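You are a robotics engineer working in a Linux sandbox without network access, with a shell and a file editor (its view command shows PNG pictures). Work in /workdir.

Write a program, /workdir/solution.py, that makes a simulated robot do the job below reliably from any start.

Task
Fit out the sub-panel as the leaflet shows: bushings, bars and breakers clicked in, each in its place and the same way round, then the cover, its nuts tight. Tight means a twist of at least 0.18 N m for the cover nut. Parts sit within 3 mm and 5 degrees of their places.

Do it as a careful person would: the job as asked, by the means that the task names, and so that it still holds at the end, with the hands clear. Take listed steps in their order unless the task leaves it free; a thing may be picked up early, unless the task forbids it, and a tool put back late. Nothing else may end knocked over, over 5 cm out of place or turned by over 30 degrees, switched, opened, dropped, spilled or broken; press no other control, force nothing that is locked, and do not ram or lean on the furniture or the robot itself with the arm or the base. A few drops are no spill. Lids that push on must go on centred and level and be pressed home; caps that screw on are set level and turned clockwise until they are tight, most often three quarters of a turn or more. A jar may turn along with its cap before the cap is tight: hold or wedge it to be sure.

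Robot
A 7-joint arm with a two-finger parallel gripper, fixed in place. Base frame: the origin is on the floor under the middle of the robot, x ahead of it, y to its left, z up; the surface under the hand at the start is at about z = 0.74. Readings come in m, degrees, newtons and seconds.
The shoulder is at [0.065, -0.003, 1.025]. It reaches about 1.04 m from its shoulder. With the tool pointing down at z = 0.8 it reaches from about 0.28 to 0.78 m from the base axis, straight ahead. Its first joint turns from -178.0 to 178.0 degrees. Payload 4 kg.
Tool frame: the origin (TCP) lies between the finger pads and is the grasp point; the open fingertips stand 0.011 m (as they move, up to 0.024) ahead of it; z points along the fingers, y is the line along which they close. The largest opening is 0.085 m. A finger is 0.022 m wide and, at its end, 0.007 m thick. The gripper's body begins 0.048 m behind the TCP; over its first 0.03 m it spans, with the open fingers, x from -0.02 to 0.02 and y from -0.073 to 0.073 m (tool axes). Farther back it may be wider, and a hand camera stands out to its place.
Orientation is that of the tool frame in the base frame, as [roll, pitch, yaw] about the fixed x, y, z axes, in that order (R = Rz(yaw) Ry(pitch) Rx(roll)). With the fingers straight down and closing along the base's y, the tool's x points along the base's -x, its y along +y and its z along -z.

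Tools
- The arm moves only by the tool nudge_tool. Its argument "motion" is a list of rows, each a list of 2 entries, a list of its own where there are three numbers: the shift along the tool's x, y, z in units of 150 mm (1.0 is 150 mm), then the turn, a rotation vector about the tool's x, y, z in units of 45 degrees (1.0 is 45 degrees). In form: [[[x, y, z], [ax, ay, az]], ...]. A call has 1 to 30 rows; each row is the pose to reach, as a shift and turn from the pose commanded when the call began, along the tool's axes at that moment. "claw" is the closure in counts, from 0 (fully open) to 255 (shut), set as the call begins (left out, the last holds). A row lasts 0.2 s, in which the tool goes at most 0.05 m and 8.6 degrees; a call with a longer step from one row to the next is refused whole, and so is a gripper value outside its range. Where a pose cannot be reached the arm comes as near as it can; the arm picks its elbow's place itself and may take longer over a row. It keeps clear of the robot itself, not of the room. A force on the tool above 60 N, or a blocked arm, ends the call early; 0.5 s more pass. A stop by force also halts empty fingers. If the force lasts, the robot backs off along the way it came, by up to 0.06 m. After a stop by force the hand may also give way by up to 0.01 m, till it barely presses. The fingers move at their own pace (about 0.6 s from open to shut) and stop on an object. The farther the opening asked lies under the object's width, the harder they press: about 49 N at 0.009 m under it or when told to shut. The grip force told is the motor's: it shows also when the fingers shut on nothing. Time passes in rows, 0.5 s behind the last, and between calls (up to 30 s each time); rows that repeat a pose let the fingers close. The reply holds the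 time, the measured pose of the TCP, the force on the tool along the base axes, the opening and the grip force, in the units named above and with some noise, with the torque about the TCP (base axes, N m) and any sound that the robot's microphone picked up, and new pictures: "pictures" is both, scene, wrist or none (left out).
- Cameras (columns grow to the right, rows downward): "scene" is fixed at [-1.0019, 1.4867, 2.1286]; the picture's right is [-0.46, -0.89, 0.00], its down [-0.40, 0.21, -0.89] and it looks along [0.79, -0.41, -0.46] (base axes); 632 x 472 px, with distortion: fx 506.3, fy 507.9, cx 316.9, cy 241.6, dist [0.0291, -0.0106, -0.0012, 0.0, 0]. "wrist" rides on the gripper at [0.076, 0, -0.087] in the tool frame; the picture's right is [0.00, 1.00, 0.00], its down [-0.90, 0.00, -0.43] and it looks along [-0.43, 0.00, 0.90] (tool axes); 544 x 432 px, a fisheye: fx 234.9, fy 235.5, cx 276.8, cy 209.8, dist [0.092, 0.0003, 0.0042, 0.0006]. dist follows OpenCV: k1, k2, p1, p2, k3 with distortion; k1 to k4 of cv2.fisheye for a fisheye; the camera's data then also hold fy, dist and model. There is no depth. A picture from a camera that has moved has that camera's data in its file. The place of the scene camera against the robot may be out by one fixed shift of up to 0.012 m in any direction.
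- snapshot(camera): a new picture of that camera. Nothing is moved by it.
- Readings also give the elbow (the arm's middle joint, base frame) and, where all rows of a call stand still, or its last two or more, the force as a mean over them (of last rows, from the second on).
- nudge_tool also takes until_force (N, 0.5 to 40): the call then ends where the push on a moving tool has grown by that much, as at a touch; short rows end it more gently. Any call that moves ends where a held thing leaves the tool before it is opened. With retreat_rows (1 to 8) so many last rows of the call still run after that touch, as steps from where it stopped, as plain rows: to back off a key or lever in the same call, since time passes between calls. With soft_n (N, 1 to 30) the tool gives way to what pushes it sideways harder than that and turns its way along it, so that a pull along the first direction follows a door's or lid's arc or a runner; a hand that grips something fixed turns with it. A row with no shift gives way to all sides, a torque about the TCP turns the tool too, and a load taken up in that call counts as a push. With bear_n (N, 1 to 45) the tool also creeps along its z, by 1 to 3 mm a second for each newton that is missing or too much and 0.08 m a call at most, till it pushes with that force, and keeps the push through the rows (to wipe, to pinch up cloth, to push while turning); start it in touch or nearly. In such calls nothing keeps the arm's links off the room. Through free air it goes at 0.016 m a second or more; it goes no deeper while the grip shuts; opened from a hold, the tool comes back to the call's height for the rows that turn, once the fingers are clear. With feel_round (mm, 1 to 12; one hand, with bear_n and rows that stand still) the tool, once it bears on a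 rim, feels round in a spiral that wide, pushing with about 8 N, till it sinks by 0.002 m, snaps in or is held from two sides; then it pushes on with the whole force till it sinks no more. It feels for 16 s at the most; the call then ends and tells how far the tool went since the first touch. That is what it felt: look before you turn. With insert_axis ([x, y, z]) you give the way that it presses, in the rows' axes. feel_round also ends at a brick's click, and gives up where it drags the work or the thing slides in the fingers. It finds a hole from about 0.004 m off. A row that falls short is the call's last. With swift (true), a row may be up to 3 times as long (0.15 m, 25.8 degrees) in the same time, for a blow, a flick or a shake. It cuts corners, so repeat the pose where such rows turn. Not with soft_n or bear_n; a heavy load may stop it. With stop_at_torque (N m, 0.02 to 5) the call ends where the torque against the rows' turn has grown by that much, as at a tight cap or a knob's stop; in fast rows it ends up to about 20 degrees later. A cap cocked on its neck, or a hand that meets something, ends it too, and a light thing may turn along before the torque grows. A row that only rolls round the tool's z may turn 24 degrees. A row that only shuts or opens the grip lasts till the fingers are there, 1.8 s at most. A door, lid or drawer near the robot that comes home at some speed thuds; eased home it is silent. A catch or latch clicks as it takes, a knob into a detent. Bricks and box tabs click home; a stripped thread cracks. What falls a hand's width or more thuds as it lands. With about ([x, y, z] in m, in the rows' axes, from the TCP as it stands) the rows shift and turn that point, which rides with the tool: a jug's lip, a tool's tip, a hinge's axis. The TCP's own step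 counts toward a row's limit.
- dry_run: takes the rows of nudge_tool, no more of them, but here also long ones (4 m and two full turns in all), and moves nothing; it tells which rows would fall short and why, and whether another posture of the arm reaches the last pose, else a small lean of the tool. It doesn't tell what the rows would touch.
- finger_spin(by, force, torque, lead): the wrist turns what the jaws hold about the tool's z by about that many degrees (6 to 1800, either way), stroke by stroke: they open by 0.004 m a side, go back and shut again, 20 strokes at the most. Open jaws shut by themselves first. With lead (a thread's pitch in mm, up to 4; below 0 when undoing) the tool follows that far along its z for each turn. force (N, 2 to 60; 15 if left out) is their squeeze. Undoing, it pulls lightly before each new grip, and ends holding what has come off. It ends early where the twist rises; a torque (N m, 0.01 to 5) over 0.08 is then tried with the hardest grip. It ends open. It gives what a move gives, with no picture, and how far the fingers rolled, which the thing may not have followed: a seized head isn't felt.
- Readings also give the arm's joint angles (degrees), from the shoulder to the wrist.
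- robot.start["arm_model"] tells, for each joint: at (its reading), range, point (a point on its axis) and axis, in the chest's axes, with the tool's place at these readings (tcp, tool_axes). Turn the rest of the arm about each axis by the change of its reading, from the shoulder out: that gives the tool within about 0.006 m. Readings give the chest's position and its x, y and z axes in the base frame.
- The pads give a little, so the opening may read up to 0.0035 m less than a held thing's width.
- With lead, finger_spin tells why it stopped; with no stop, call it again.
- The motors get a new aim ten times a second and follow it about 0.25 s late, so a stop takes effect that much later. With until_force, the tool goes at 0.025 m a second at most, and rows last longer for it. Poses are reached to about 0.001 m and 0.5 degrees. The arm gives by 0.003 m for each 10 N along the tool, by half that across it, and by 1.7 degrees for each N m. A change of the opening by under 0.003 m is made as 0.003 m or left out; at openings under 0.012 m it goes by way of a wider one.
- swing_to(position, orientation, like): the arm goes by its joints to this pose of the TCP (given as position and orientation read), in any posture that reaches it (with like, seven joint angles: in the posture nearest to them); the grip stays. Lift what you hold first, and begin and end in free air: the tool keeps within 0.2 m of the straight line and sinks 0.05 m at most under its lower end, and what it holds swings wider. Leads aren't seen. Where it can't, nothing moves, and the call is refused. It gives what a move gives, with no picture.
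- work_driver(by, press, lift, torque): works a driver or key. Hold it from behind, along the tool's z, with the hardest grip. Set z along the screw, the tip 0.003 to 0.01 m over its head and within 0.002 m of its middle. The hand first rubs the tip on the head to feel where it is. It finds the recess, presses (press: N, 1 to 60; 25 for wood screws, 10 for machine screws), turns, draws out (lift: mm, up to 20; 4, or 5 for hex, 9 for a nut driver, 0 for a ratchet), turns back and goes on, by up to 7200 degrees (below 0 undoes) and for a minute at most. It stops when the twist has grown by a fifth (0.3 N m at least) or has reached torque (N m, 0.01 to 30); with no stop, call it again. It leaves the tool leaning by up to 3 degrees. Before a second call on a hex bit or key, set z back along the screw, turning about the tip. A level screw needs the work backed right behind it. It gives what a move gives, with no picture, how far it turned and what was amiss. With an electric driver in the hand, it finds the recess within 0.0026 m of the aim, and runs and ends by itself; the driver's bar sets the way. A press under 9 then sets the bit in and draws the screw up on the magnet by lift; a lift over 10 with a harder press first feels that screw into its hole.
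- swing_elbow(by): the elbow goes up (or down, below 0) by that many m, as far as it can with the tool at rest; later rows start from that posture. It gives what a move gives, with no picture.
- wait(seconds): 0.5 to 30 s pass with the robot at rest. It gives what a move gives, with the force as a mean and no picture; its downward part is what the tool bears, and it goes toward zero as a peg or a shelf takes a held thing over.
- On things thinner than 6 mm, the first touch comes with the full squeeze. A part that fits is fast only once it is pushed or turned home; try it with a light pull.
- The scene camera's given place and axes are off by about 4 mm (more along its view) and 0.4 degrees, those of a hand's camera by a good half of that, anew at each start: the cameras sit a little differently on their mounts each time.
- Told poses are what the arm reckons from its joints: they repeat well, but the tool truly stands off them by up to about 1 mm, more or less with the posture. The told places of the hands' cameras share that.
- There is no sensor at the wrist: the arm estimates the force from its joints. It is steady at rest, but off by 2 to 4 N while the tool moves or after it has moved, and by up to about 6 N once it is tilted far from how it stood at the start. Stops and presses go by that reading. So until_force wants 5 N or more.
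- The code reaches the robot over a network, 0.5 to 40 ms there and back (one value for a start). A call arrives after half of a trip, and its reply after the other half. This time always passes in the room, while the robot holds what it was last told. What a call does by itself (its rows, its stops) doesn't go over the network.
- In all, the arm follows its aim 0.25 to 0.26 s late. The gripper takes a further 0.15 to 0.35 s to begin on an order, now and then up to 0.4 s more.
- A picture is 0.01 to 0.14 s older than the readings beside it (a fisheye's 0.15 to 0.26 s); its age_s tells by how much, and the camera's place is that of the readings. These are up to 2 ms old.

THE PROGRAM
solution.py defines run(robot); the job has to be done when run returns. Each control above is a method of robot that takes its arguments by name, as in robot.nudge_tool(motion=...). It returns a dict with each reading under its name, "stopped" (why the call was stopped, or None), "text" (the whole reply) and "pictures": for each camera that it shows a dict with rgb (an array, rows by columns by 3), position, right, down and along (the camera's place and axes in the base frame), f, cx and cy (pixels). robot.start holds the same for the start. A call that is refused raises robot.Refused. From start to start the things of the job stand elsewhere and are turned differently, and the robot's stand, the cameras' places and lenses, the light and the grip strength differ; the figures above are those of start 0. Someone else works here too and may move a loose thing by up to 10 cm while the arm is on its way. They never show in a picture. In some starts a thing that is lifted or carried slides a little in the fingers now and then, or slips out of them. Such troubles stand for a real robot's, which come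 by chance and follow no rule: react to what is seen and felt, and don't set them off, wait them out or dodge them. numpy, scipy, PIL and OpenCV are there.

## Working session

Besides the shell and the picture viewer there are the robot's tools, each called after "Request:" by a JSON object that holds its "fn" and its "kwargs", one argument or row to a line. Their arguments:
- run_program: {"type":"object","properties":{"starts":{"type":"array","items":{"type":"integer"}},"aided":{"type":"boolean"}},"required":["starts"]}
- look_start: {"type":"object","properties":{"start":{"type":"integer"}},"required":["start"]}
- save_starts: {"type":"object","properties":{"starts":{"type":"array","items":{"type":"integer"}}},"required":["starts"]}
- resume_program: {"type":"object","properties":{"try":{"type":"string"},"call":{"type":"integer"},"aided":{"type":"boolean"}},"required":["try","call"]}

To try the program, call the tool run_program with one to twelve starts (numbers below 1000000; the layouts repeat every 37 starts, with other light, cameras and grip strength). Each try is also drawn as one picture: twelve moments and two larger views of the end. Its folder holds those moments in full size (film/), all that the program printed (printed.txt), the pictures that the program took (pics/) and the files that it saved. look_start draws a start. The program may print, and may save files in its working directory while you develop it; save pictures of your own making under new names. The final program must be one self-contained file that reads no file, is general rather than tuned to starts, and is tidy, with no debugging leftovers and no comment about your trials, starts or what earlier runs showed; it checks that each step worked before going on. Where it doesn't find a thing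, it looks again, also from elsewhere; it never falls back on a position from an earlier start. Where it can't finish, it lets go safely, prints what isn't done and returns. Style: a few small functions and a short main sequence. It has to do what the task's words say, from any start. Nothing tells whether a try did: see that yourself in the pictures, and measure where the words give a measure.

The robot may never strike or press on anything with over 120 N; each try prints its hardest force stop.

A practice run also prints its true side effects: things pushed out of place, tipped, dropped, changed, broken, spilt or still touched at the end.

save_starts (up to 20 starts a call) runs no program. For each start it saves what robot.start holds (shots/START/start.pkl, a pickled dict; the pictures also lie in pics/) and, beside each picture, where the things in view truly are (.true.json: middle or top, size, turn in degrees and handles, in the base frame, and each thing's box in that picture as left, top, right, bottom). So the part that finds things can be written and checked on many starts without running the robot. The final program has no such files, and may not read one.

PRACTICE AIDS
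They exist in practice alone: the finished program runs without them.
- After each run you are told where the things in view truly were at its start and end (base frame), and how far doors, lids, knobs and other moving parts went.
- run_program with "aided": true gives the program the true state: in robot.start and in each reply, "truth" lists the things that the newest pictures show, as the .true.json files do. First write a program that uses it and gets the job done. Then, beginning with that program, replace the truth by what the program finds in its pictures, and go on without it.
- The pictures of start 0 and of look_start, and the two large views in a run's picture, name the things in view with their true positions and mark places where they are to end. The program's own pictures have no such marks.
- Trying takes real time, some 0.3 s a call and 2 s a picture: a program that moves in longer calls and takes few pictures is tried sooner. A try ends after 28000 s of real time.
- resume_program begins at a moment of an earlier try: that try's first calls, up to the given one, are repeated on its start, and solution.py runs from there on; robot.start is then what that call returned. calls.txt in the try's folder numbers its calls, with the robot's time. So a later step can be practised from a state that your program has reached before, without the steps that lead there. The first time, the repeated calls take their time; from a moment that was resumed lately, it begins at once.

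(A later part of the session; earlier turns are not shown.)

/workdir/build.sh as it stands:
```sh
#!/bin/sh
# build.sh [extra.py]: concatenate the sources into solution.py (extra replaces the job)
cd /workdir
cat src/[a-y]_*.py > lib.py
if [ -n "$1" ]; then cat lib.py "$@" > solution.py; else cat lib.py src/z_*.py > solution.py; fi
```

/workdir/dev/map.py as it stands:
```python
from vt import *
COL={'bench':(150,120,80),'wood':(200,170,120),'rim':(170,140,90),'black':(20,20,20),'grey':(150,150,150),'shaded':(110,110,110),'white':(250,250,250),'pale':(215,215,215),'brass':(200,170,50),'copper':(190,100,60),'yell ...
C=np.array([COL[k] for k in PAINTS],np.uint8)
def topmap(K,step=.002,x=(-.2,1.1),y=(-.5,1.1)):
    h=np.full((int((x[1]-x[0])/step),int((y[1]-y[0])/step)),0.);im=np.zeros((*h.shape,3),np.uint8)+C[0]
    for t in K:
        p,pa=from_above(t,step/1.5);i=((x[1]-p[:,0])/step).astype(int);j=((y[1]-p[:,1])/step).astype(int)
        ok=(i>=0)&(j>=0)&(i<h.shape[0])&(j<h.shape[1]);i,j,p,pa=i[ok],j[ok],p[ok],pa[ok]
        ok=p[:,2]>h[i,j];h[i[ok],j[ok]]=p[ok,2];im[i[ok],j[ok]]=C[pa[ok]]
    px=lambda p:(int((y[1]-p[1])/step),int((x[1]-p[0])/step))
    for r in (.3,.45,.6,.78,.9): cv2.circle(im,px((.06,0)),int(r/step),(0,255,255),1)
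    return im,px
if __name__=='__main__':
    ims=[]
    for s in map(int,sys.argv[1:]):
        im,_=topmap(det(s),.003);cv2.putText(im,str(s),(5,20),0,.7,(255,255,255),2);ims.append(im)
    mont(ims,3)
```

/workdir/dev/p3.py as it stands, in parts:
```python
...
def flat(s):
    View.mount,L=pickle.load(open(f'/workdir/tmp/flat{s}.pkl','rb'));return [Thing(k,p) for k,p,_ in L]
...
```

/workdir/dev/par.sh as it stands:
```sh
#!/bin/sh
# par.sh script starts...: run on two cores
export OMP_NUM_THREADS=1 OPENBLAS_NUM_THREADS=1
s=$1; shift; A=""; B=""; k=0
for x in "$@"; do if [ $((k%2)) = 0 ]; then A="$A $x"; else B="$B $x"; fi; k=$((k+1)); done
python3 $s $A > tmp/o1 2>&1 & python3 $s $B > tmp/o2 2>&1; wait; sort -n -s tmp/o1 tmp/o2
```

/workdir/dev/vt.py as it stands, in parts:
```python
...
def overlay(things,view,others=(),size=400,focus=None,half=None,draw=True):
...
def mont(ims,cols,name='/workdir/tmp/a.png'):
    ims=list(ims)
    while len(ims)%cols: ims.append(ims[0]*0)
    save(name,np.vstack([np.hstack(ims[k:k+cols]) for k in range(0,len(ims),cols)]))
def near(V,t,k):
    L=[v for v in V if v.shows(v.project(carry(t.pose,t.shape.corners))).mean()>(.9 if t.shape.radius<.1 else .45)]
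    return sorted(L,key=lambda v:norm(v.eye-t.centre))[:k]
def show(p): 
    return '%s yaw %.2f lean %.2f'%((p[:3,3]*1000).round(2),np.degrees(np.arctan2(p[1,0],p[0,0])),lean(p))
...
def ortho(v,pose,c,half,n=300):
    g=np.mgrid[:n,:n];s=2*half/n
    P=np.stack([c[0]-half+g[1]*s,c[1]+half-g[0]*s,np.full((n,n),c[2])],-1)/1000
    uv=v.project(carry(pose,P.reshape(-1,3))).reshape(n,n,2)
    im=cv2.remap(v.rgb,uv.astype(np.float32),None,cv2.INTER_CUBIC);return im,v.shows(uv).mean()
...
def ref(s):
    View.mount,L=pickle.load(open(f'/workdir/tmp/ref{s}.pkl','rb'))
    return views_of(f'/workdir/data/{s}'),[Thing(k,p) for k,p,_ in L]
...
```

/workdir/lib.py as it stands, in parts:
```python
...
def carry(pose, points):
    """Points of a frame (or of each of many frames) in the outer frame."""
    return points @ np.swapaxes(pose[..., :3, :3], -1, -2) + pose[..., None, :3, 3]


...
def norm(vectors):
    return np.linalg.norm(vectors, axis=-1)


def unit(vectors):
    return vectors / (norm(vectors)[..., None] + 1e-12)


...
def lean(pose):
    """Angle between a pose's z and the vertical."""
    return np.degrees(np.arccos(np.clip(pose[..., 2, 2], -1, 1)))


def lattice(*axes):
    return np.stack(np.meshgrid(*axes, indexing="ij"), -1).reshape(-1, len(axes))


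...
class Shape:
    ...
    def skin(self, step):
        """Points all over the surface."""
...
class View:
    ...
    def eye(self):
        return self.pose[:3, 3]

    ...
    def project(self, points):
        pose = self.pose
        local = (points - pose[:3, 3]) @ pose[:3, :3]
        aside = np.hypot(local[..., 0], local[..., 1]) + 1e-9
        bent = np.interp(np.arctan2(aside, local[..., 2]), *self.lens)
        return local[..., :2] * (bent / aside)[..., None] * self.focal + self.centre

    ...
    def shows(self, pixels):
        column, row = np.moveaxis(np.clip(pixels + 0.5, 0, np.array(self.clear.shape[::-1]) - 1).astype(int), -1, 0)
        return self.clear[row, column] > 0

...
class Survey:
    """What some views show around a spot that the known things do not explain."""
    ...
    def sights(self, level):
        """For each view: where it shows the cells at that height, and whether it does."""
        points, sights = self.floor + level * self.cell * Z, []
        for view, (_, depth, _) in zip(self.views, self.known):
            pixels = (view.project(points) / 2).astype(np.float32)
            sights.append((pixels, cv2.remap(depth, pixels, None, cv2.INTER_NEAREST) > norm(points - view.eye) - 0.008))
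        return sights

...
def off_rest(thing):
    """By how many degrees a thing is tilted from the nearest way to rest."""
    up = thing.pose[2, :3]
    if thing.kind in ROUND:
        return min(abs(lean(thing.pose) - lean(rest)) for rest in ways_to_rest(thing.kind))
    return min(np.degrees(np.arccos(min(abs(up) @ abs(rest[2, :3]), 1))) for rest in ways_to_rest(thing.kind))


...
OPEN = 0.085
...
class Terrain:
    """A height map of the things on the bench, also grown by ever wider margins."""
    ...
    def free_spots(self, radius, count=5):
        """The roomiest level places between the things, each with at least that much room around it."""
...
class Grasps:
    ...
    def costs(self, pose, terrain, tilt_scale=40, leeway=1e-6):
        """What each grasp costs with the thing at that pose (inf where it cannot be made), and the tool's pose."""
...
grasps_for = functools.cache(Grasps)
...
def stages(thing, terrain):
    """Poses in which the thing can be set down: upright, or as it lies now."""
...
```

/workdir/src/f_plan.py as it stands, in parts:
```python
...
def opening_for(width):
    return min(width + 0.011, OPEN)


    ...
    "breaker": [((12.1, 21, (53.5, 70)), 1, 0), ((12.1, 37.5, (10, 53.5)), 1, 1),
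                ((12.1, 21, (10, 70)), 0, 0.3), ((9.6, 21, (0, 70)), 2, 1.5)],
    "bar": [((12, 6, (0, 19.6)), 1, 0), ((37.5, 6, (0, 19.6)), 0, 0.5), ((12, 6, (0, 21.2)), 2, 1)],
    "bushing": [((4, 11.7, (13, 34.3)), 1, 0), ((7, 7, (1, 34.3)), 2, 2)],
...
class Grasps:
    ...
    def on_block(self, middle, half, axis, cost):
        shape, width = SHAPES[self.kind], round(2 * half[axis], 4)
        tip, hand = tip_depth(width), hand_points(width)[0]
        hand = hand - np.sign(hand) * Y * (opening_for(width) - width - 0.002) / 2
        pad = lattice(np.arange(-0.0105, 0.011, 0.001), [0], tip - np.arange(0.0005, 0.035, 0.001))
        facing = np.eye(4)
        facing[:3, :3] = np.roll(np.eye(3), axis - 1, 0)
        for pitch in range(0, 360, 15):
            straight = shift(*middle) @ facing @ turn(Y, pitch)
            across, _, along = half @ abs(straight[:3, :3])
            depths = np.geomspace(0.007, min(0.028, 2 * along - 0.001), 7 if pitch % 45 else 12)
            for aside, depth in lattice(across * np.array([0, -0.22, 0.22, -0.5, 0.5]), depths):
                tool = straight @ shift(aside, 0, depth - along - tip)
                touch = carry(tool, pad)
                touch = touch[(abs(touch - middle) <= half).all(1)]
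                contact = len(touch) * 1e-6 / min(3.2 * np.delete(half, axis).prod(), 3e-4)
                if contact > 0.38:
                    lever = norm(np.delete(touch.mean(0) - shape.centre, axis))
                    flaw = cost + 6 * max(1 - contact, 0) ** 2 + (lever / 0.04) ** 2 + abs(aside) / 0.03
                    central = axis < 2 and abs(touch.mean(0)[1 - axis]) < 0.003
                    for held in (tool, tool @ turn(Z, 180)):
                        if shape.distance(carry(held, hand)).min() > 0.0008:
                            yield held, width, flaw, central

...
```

```bash
cd /workdir && cat > dev/p4.py <<'EOF'
from p3 import *
from map import topmap
ims=[];ims2=[]
for a in sys.argv[1:]:
    s,k,n=a.split(',');s=int(s);V,_=ref(s);K=flat(s);t=sorted([t for t in K if t.kind.startswith(k)],key=lambda t:-off_rest(t)-norm(t.centre))[int(n)]
    c=t.centre;im,_=topmap(K,.0007,(c[0]-.105,c[0]+.1051),(c[1]-.105,c[1]+.1051));ims.append(im[:300,:300])
    v=near(V[1:],t,1)[0];ims2.append(overlay([t],v,K,300,half=60,draw=False));print(a,show(t.pose),(carry(t.pose,t.shape.skin(.005))[:,2].min()-.74)*1000)
mont(ims+ims2,len(ims))
EOF
python3 dev/p4.py 0,bush,0 1,neu,0 4,neu,0 4,out,0 6,neu,0
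```

```text
0,bush,0 [723.35 116.52 750.  ] yaw -156.64 lean 67.39 0.25404897358816125
1,neu,0 [ 426.8  -234.17  752.1 ] yaw 66.98 lean 90.00 5.999981567886281
4,neu,0 [749.24 195.45 752.1 ] yaw -46.34 lean 90.00 5.9999829098550395
4,out,0 [933.52 132.52 752.1 ] yaw -54.17 lean 90.00 -2.3761244860587283e-05
6,neu,0 [ 624.53 -273.69  752.1 ] yaw 127.19 lean 90.00 5.999999617623986
```

View /workdir/tmp/a.png

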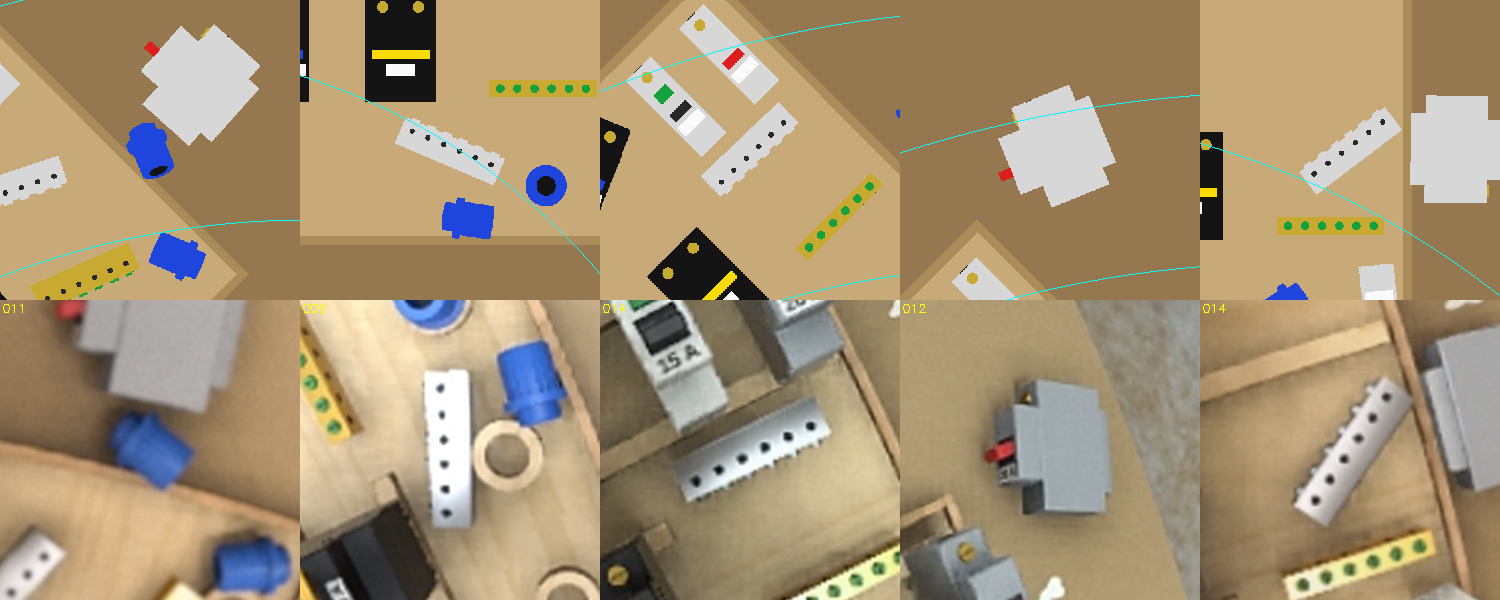

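```bash
cd /workdir && python3 - <<'EOF'
p='/workdir/src/f_plan.py';s=open(p).read()
s=s.replace('''((12.1, 21, (10, 70)), 0, 0.3), ((9.6, 21, (0, 70)), 2, 1.5)],''','''((12.1, 21, (10, 70)), 0, 0.3), ((9.6, 21, (0, 70)), 2, 1.5),
                ((12.1, (-37.5, -25), (10, 53.5)), 2, 1.5), ((12.1, (25, 37.5), (10, 55)), 2, 2)],''')
s=s.replace('''[((12, 6, (0, 19.6)), 1, 0), ((37.5, 6, (0, 19.6)), 0, 0.5), ((12, 6, (0, 21.2)), 2, 1)]''','''[((37.5, 6, (0, 19.6)), 1, 0), ((37.5, 6, (0, 19.6)), 0, 0.5), ((33, 6, (0, 21.2)), 2, 1)]''')
s=s.replace("np.geomspace(0.007, min(0.028, 2 * along - 0.001), 7 if pitch % 45 else 12)","np.geomspace(min(0.007, along), min(0.028, 2 * along + 0.002), 6 if pitch % 45 else 10)")
s=s.replace("[0, -0.22, 0.22, -0.5, 0.5]","[0, -0.22, 0.22, -0.5, 0.5, -0.85, 0.85]")
s=s.replace("min(3.2 * np.delete(half, axis).prod(), 3e-4)","min(2.8 * np.delete(half, axis).prod(), 2.5e-4)").replace("contact > 0.38","contact > 0.3").replace("6 * max(1 - contact","5 * max(1 - contact")
s=s.replace("min(width + 0.011, OPEN)","min(width + 0.0095, OPEN)")
open(p,'w').write(s)
EOF
./build.sh dev/exlib.py && time dev/par.sh dev/p3.py $(seq 0 24)
```

```text
0 59s bus:16[w23 8>8][w23 52>45] BUS:INF(r0.66 here0 goal346) gro:26[w21 15>15][w75 45>45][w75 15>15] neu:24[w21 0>0][w75 45>45][w75 15>15] out:3[w42 16>15] out:16[w75 0>0][w75 45>45] arc:19[w70 16>15][w42 45>45]
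1 67s bus:12[w23 52>45] bus:16[w23 7>7][w23 52>45] neu:26[w21 0>0][w75 45>45] out:16[w75 8>0][w42 45>45] arc:16[w75 5>0][w75 45>45]
2 17s gro:6[w75 15>15] neu:25[w21 0>0][w75 45>45][w75 15>15] out:3[w42 16>15] lig:18[w42 30>30][w75 45>45] out:10[w75 45>45]
3 13s gro:6[w75 15>15] neu:9[w12 0>0][w75 15>15] lig:9[w75 36>45] arc:17[w75 30>30][w75 45>45]
4 42s bus:16[w23 8>8][w23 52>45] bus:17[w33 7>7][w23 52>45] gro:6[w75 15>15] NEU:INF(r0.71 here0 goal32) out:6[w75 18>15] out:20[w44 30>30][w75 45>45] arc:3[w42 16>15]
5 38s bus:12[w23 52>45] bus:16[w33 17>9][w23 52>45] bus:17[w23 8>8][w23 52>45] gro:19[w21 0>0][w75 45>45] out:3[w42 16>15] arc:16[w42 15>15][w75 45>45]
6 35s bus:12[w23 45>45] bus:16[w23 7>7][w23 52>45] gro:3[w12 0>0] NEU:INF(r0.63 here198 goal60) lig:10[w75 45>45] out:15[w42 0>0][w75 45>45]
7 40s bus:15[w23 2>7][w23 52>45] bus:18[w33 21>7][w23 52>45] gro:22[w75 0>0][w75 45>45] out:15[w42 7>0][w75 45>45]
8 22s bus:17[w33 9>9][w23 52>45] gro:21[w75 15>15][w75 45>45] lig:10[w75 45>45] lig:16[w75 0>0][w75 45>45] out:15[w42 0>0][w75 45>45]
9 34s bus:13[w23 55>45] bus:10[w23 52>45] bus:16[w23 23>23][w23 52>45] gro:19[w21 0>0][w75 45>45] neu:3[w12 0>0]
10 34s bus:12[w23 52>45] bus:16[w23 7>7][w23 52>45] bus:13[w23 52>45] out:15[w42 8>15][w75 45>45] arc:9[w75 45>45] nut:3[w26 2>0]
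11 26s bus:15[w23 7>7][w23 52>45] dou:12[w42 45>45] out:15[w42 8>0][w42 45>45] out:10[w75 36>45]
12 46s bus:15[w23 8>8][w23 52>45] bus:16[w23 8>8][w23 52>45] neu:23[w21 0>0][w75 45>45] dou:15[w75 0>0][w42 45>45] out:15[w42 0>0][w75 45>45] out:9[w75 36>45]
13 28s bus:17[w23 8>8][w23 52>45] GRO:INF(r0.56 here376 goal66) NEU:INF(r0.70 here174 goal54) lig:16[w42 15>15][w42 45>45] out:16[w75 0>0][w75 45>45]
14 38s bus:16[w23 8>8][w23 52>45] BUS:INF(r0.66 here0 goal196) gro:24[w75 0>0][w75 45>45][w75 15>15] neu:24[w21 0>0][w75 45>45][w75 15>15] lig:16[w42 15>15][w75 45>45] out:12[w75 43>45] arc:18[w70 15>15][w75 45>45] cov:9[w10 32>30] nut:5[w26 30>30]
15 19s bus:16[w23 7>7][w23 52>45] lig:12[w75 45>45]
16 30s bus:10[w23 56>30] bus:16[w23 8>8][w23 52>45] bus:10[w23 52>45] gro:18[w75 0>0][w75 45>45] NEU:INF(r0.44 here0 goal86) out:10[w75 37>45]
17 37s bus:15[w23 7>7][w23 52>45] bus:16[w23 7>7][w23 52>45] gro:14[w75 45>45] out:10[w42 45>45] lig:17[w75 6>0][w42 45>45] out:9[w75 36>45]
18 35s bus:21[w33 9>9][w23 52>45] bus:30[w23 4>8][w23 7>7][w23 52>45] lig:10[w75 45>45] lig:18[w70 15>15][w75 45>45]
19 41s bus:15[w23 7>7][w23 52>45] bus:17[w33 12>12][w23 52>45] gro:6[w75 15>15] neu:9[w75 12>15] lig:17[w75 16>15][w75 45>45] out:20[w45 30>30][w42 45>45]
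20 34s bus:20[w33 26>9][w23 52>45] BUS:INF(r0.37 here0 goal514) bus:17[w23 7>7][w23 52>45] neu:20[w21 0>0][w75 45>45] out:9[w75 36>45]
21 39s bus:12[w23 52>45] bus:12[w23 52>45] bus:16[w23 7>7][w23 52>45] NEU:INF(r0.56 here0 goal68) out:10[w75 44>45] out:9[w75 37>45] arc:15[w42 0>0][w75 45>45]
22 13s gro:5[w75 15>15] NEU:INF(r0.69 here476 goal84) arc:17[w75 0>0][w75 45>45] arc:15[w42 8>0][w42 45>45]
23 33s bus:12[w23 52>45] bus:17[w23 8>8][w23 52>45] neu:8[w12 15>15] lig:18[w42 30>30][w75 45>45] out:10[w42 45>45] cov:6[w10 31>30] NO nut
24 31s bus:18[w23 8>8][w23 52>45] bus:9[w23 55>30] gro:5[w75 15>15] neu:21[w75 15>15][w75 45>45] lig:17[w75 0>0][w75 45>45] out:16[w75 7>0][w75 45>45]
real	7m18.112s
user	14m0.818s
sys	0m3.983s
```

```bash
cd /workdir && python3 dev/p4.py 14,bush,0 14,bush,1 16,neu,0 20,bush,1 21,neu,0 && cat > dev/p5.py <<'EOF'
from p3 import *
for s in (6,13,22):
    K=flat(s);t=[t for t in K if t.kind=='neutral bar'][0];K=[k for k in K if k.kind!='bushing']
    T=Terrain([x for x in K if x is not t]);g=grasps_for(t.kind);S=stages(t,T)
    print(s,[p[:3,3].round(3) for p in T.free_spots(.03)],len(S))
    C=np.array([g.costs(p,T)[0] for p in S]);up=np.array([lean(p)<5 for p in S])
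    if len(S): print(np.isfinite(C[up].min(0)+C[~up].min(0)).sum())
EOF
python3 dev/p5.py
```

```text
14,bush,0 [511.67 -44.43 746.9 ] yaw -0.25 lean 1.20 7.695756962836864
14,bush,1 [ 715.38 -105.66  761.25] yaw 62.90 lean 97.00 5.472293071113743
16,neu,0 [ 408.16 -286.95  752.1 ] yaw -174.08 lean 90.00 5.99999035171217
20,bush,1 [ 369.45 -167.08  761.22] yaw -165.75 lean 97.00 5.443879874836854
21,neu,0 [ 558.54 -236.25  749.2 ] yaw 81.12 lean 82.10 2.9625551182858034
6 [array([0.518, 0.008, 0.74 ]), array([0.518, 0.07 , 0.74 ]), array([0.52, 0.13, 0.74]), array([0.522, 0.19 , 0.74 ]), array([ 0.63 , -0.26 ,  0.746])] 120
0
13 [array([ 0.746, -0.182,  0.74 ]), array([ 0.432, -0.074,  0.74 ]), array([ 0.432, -0.012,  0.74 ]), array([0.432, 0.048, 0.74 ]), array([0.432, 0.11 , 0.74 ])] 120
0
22 [array([ 0.754, -0.148,  0.74 ]), array([0.742, 0.074, 0.74 ]), array([0.746, 0.134, 0.74 ]), array([ 0.734, -0.026,  0.74 ]), array([ 0.734, -0.09 ,  0.74 ])] 120
0
```

View /workdir/tmp/a.png

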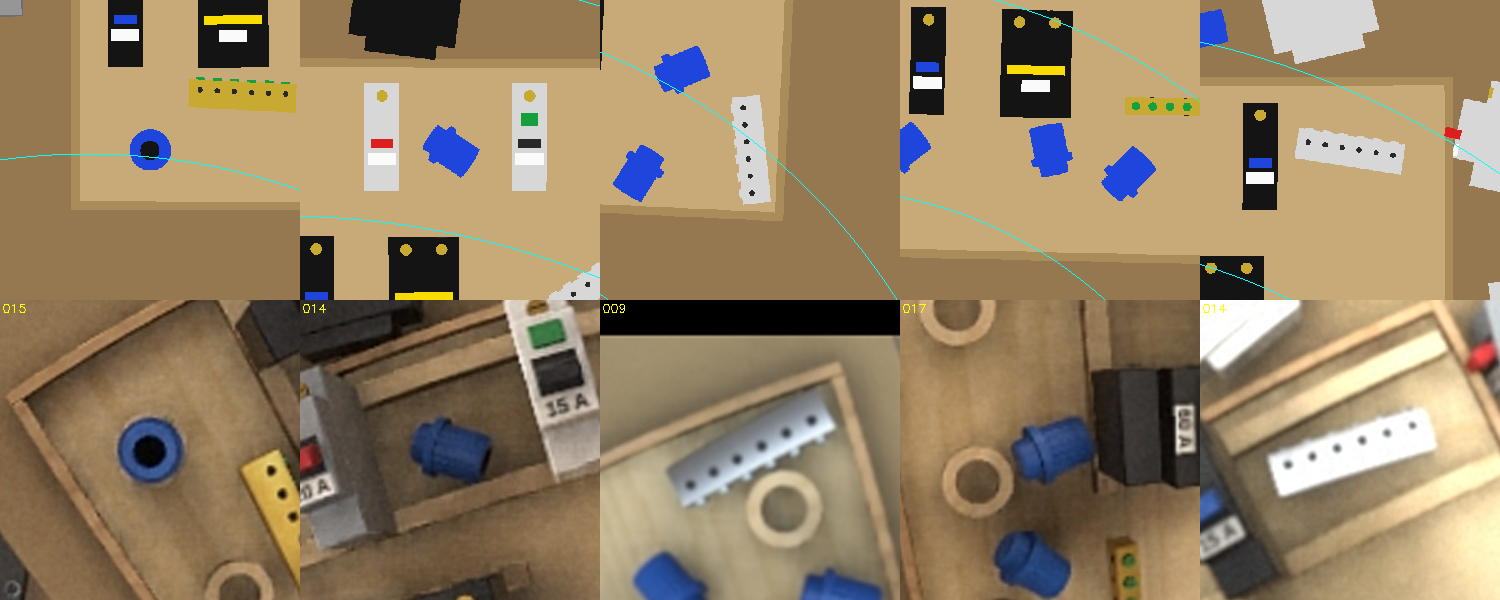

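```bash
cd /workdir && cat > dev/p6.py <<'EOF'
from p3 import *
ims=[]
for s in map(int,sys.argv[1:]):
    V,_=ref(s);st=.005;P=lattice(np.arange(1.3,-.3,-st),np.arange(1.2,-.8,-st),[.74]).reshape(320,400,3);L=[];Wt=[]
    for v in V:
        uv=v.project(P);im=cv2.remap(v.rgb,uv.astype(np.float32),None,cv2.INTER_LINEAR).astype(float)
        d=unit(P-v.eye);L.append(im);Wt.append(v.shows(uv)*(-d[...,2])**6+1e-12)
    im=(np.einsum('kijc,kij->ijc',np.array(L),np.array(Wt))/np.sum(Wt,0)[...,None]*(np.sum(Wt,0)>1e-9)[...,None]).astype(np.uint8).copy()
    for r in (.3,.5,.7): cv2.circle(im,(240,int(1.24/st)),int(r/st),(0,255,255),1)
    cv2.putText(im,str(s),(5,20),0,.7,(255,255,0),2);ims.append(im)
mont(ims,4)
EOF
python3 dev/p6.py 0 1 4 6 9 11 13 14 19 20 22 23
```

```text
(no output)
```

View /workdir/tmp/a.png

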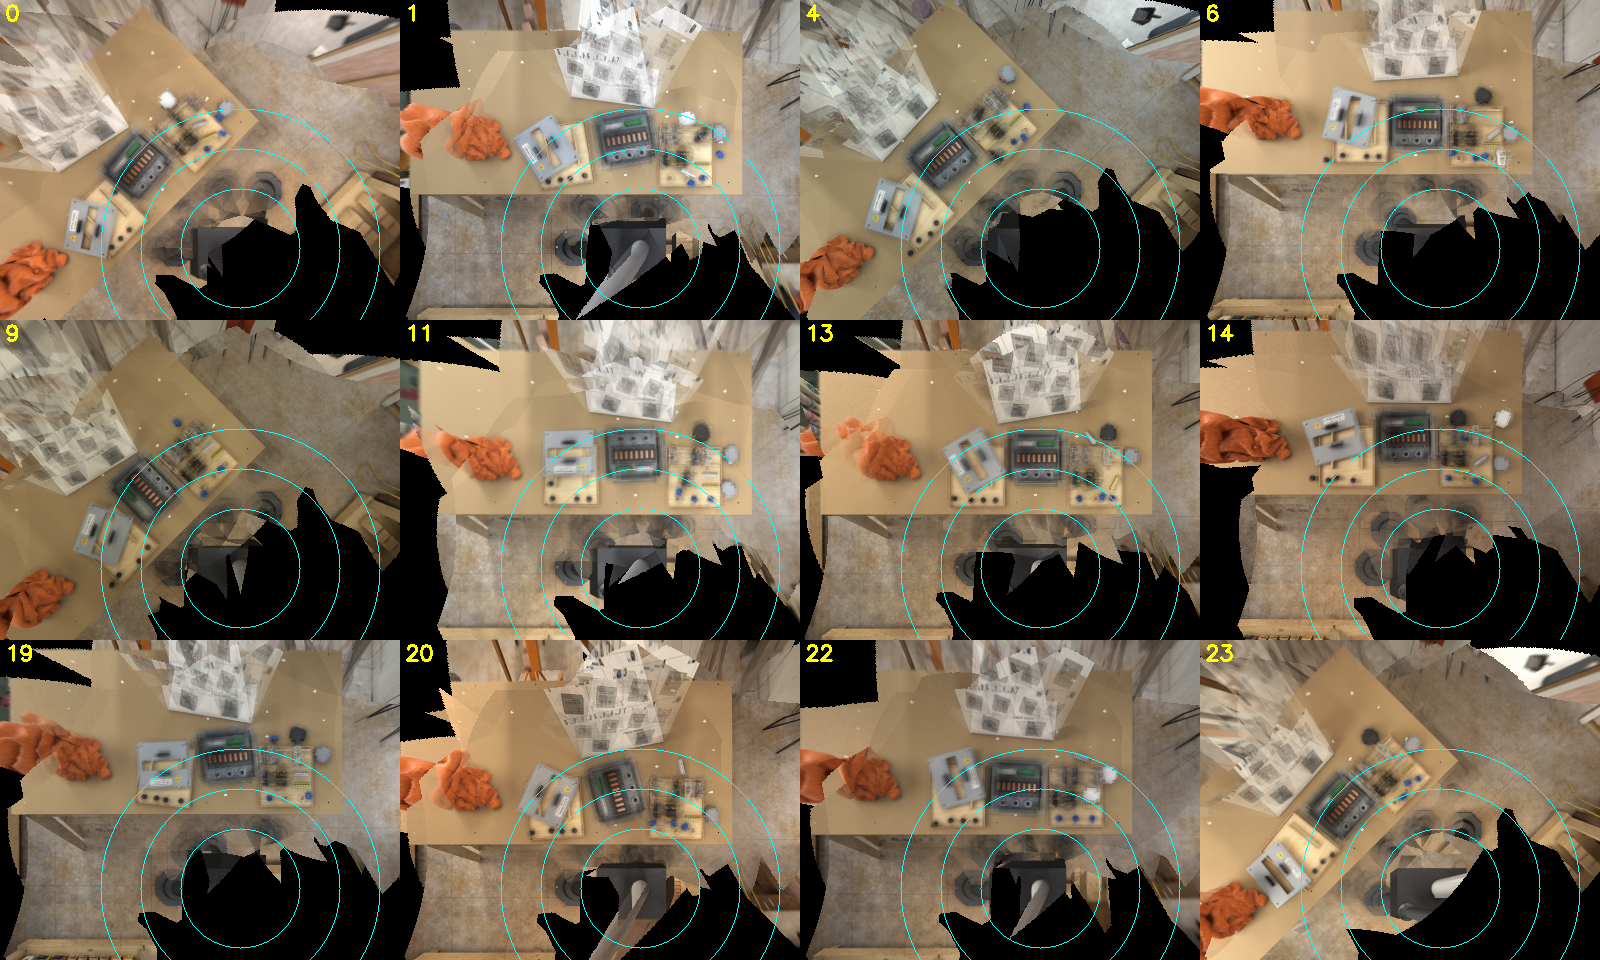

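```bash
cd /workdir && cat > dev/p7.py <<'EOF'
from p3 import *
ims=[]
for s in map(int,sys.argv[1:]):
    V,_=ref(s);K=flat(s);t0=time.time();S=Survey(V[1:11],K,np.array([.4,.25]),.75,.005)
    tot=0;cnt=.2
    for (f,d,e),(px,seen) in zip(S.known,S.sights(0)):
        tot=tot+seen*cv2.remap(e,px,None,cv2.INTER_LINEAR);cnt=cnt+seen
    b=(tot/cnt).astype(np.float32)[::-1,::-1];im=np.dstack([b*255]*3).astype(np.uint8).copy()
    m=cv2.medianBlur(b,5)>.55;im[m,2]=0;cv2.putText(im,str(s),(5,20),0,.7,(255,255,0),2);ims.append(im)
mont(ims,5)
EOF
python3 dev/p7.py $(seq 0 19)
```

```text
(no output)
```

View /workdir/tmp/a.png

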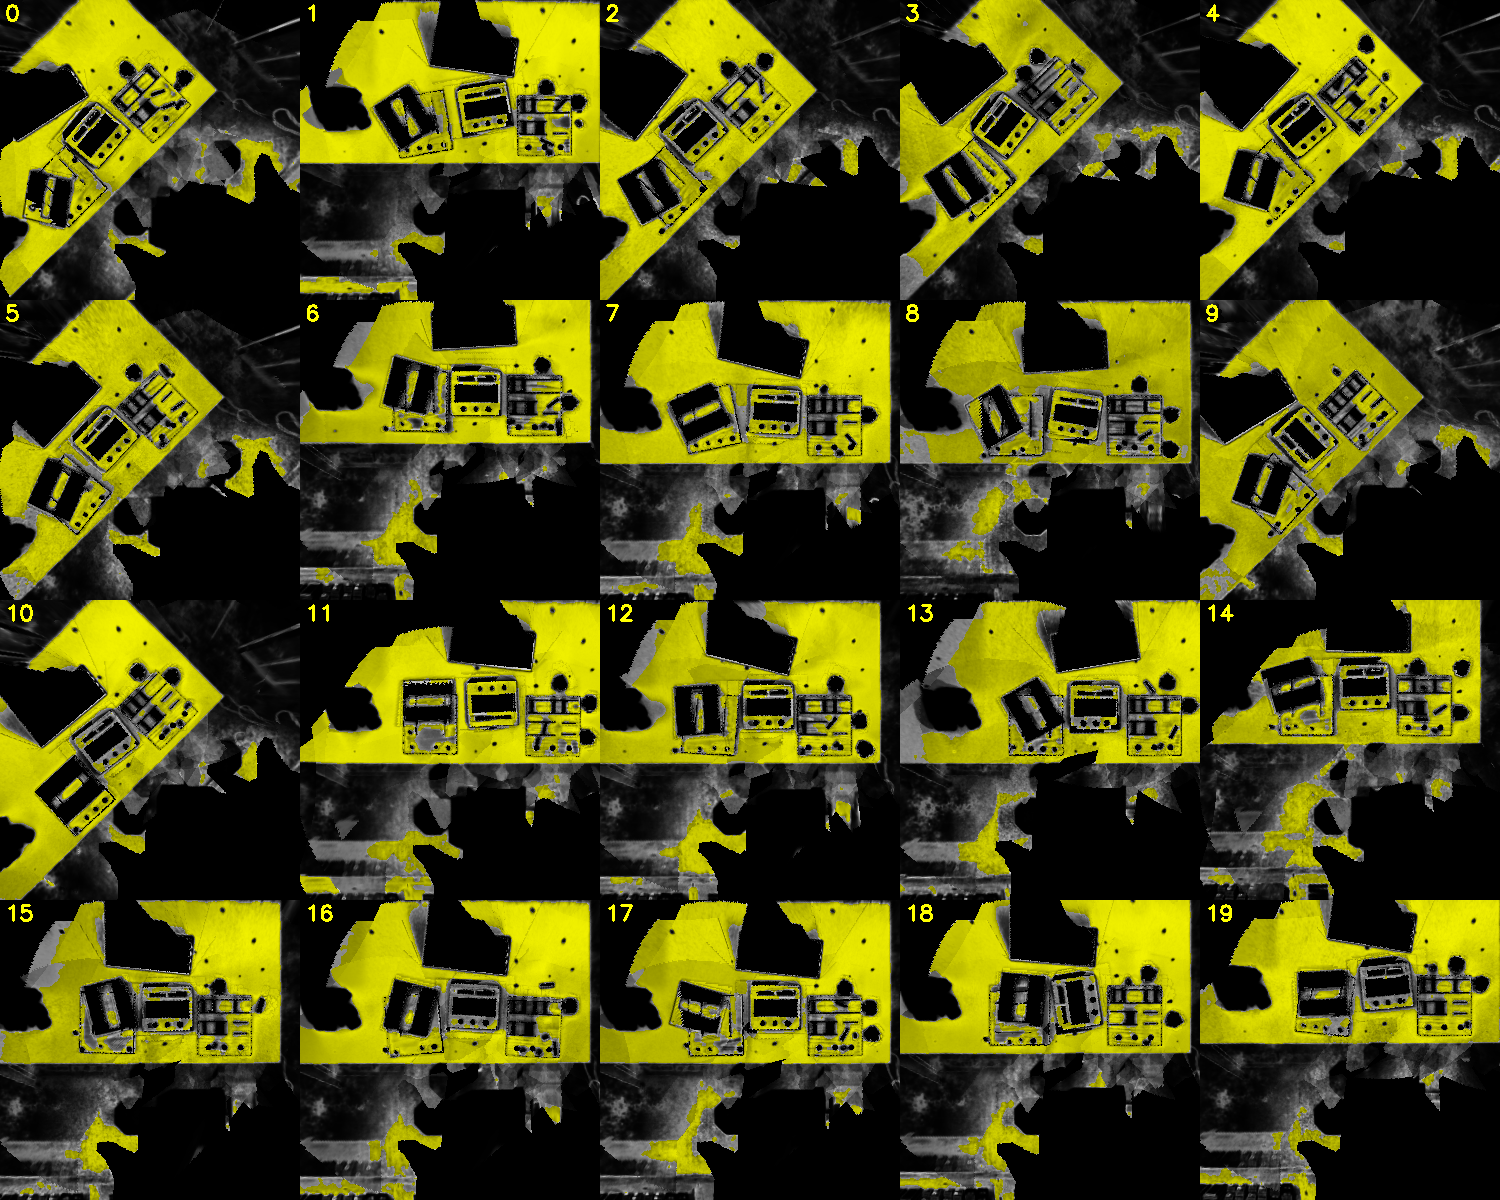

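```bash
cd /workdir && cat > dev/p8.py <<'EOF'
from p3 import *
V,_=ref(4);K=flat(4);ims=[]
best=[]
for c in ([.845,.06,.74],[.38,.33,.74]):
  c=np.array(c);L=sorted([v for v in V if v.shows(v.project(c[None]))[0]],key=lambda v:norm(v.eye-c))[:5]
  for v in L: ims.append(ortho(v,np.eye(4),c*1000,100,320)[0])
mont(ims,5)
EOF
python3 dev/p8.py
```

```text
(no output)
```

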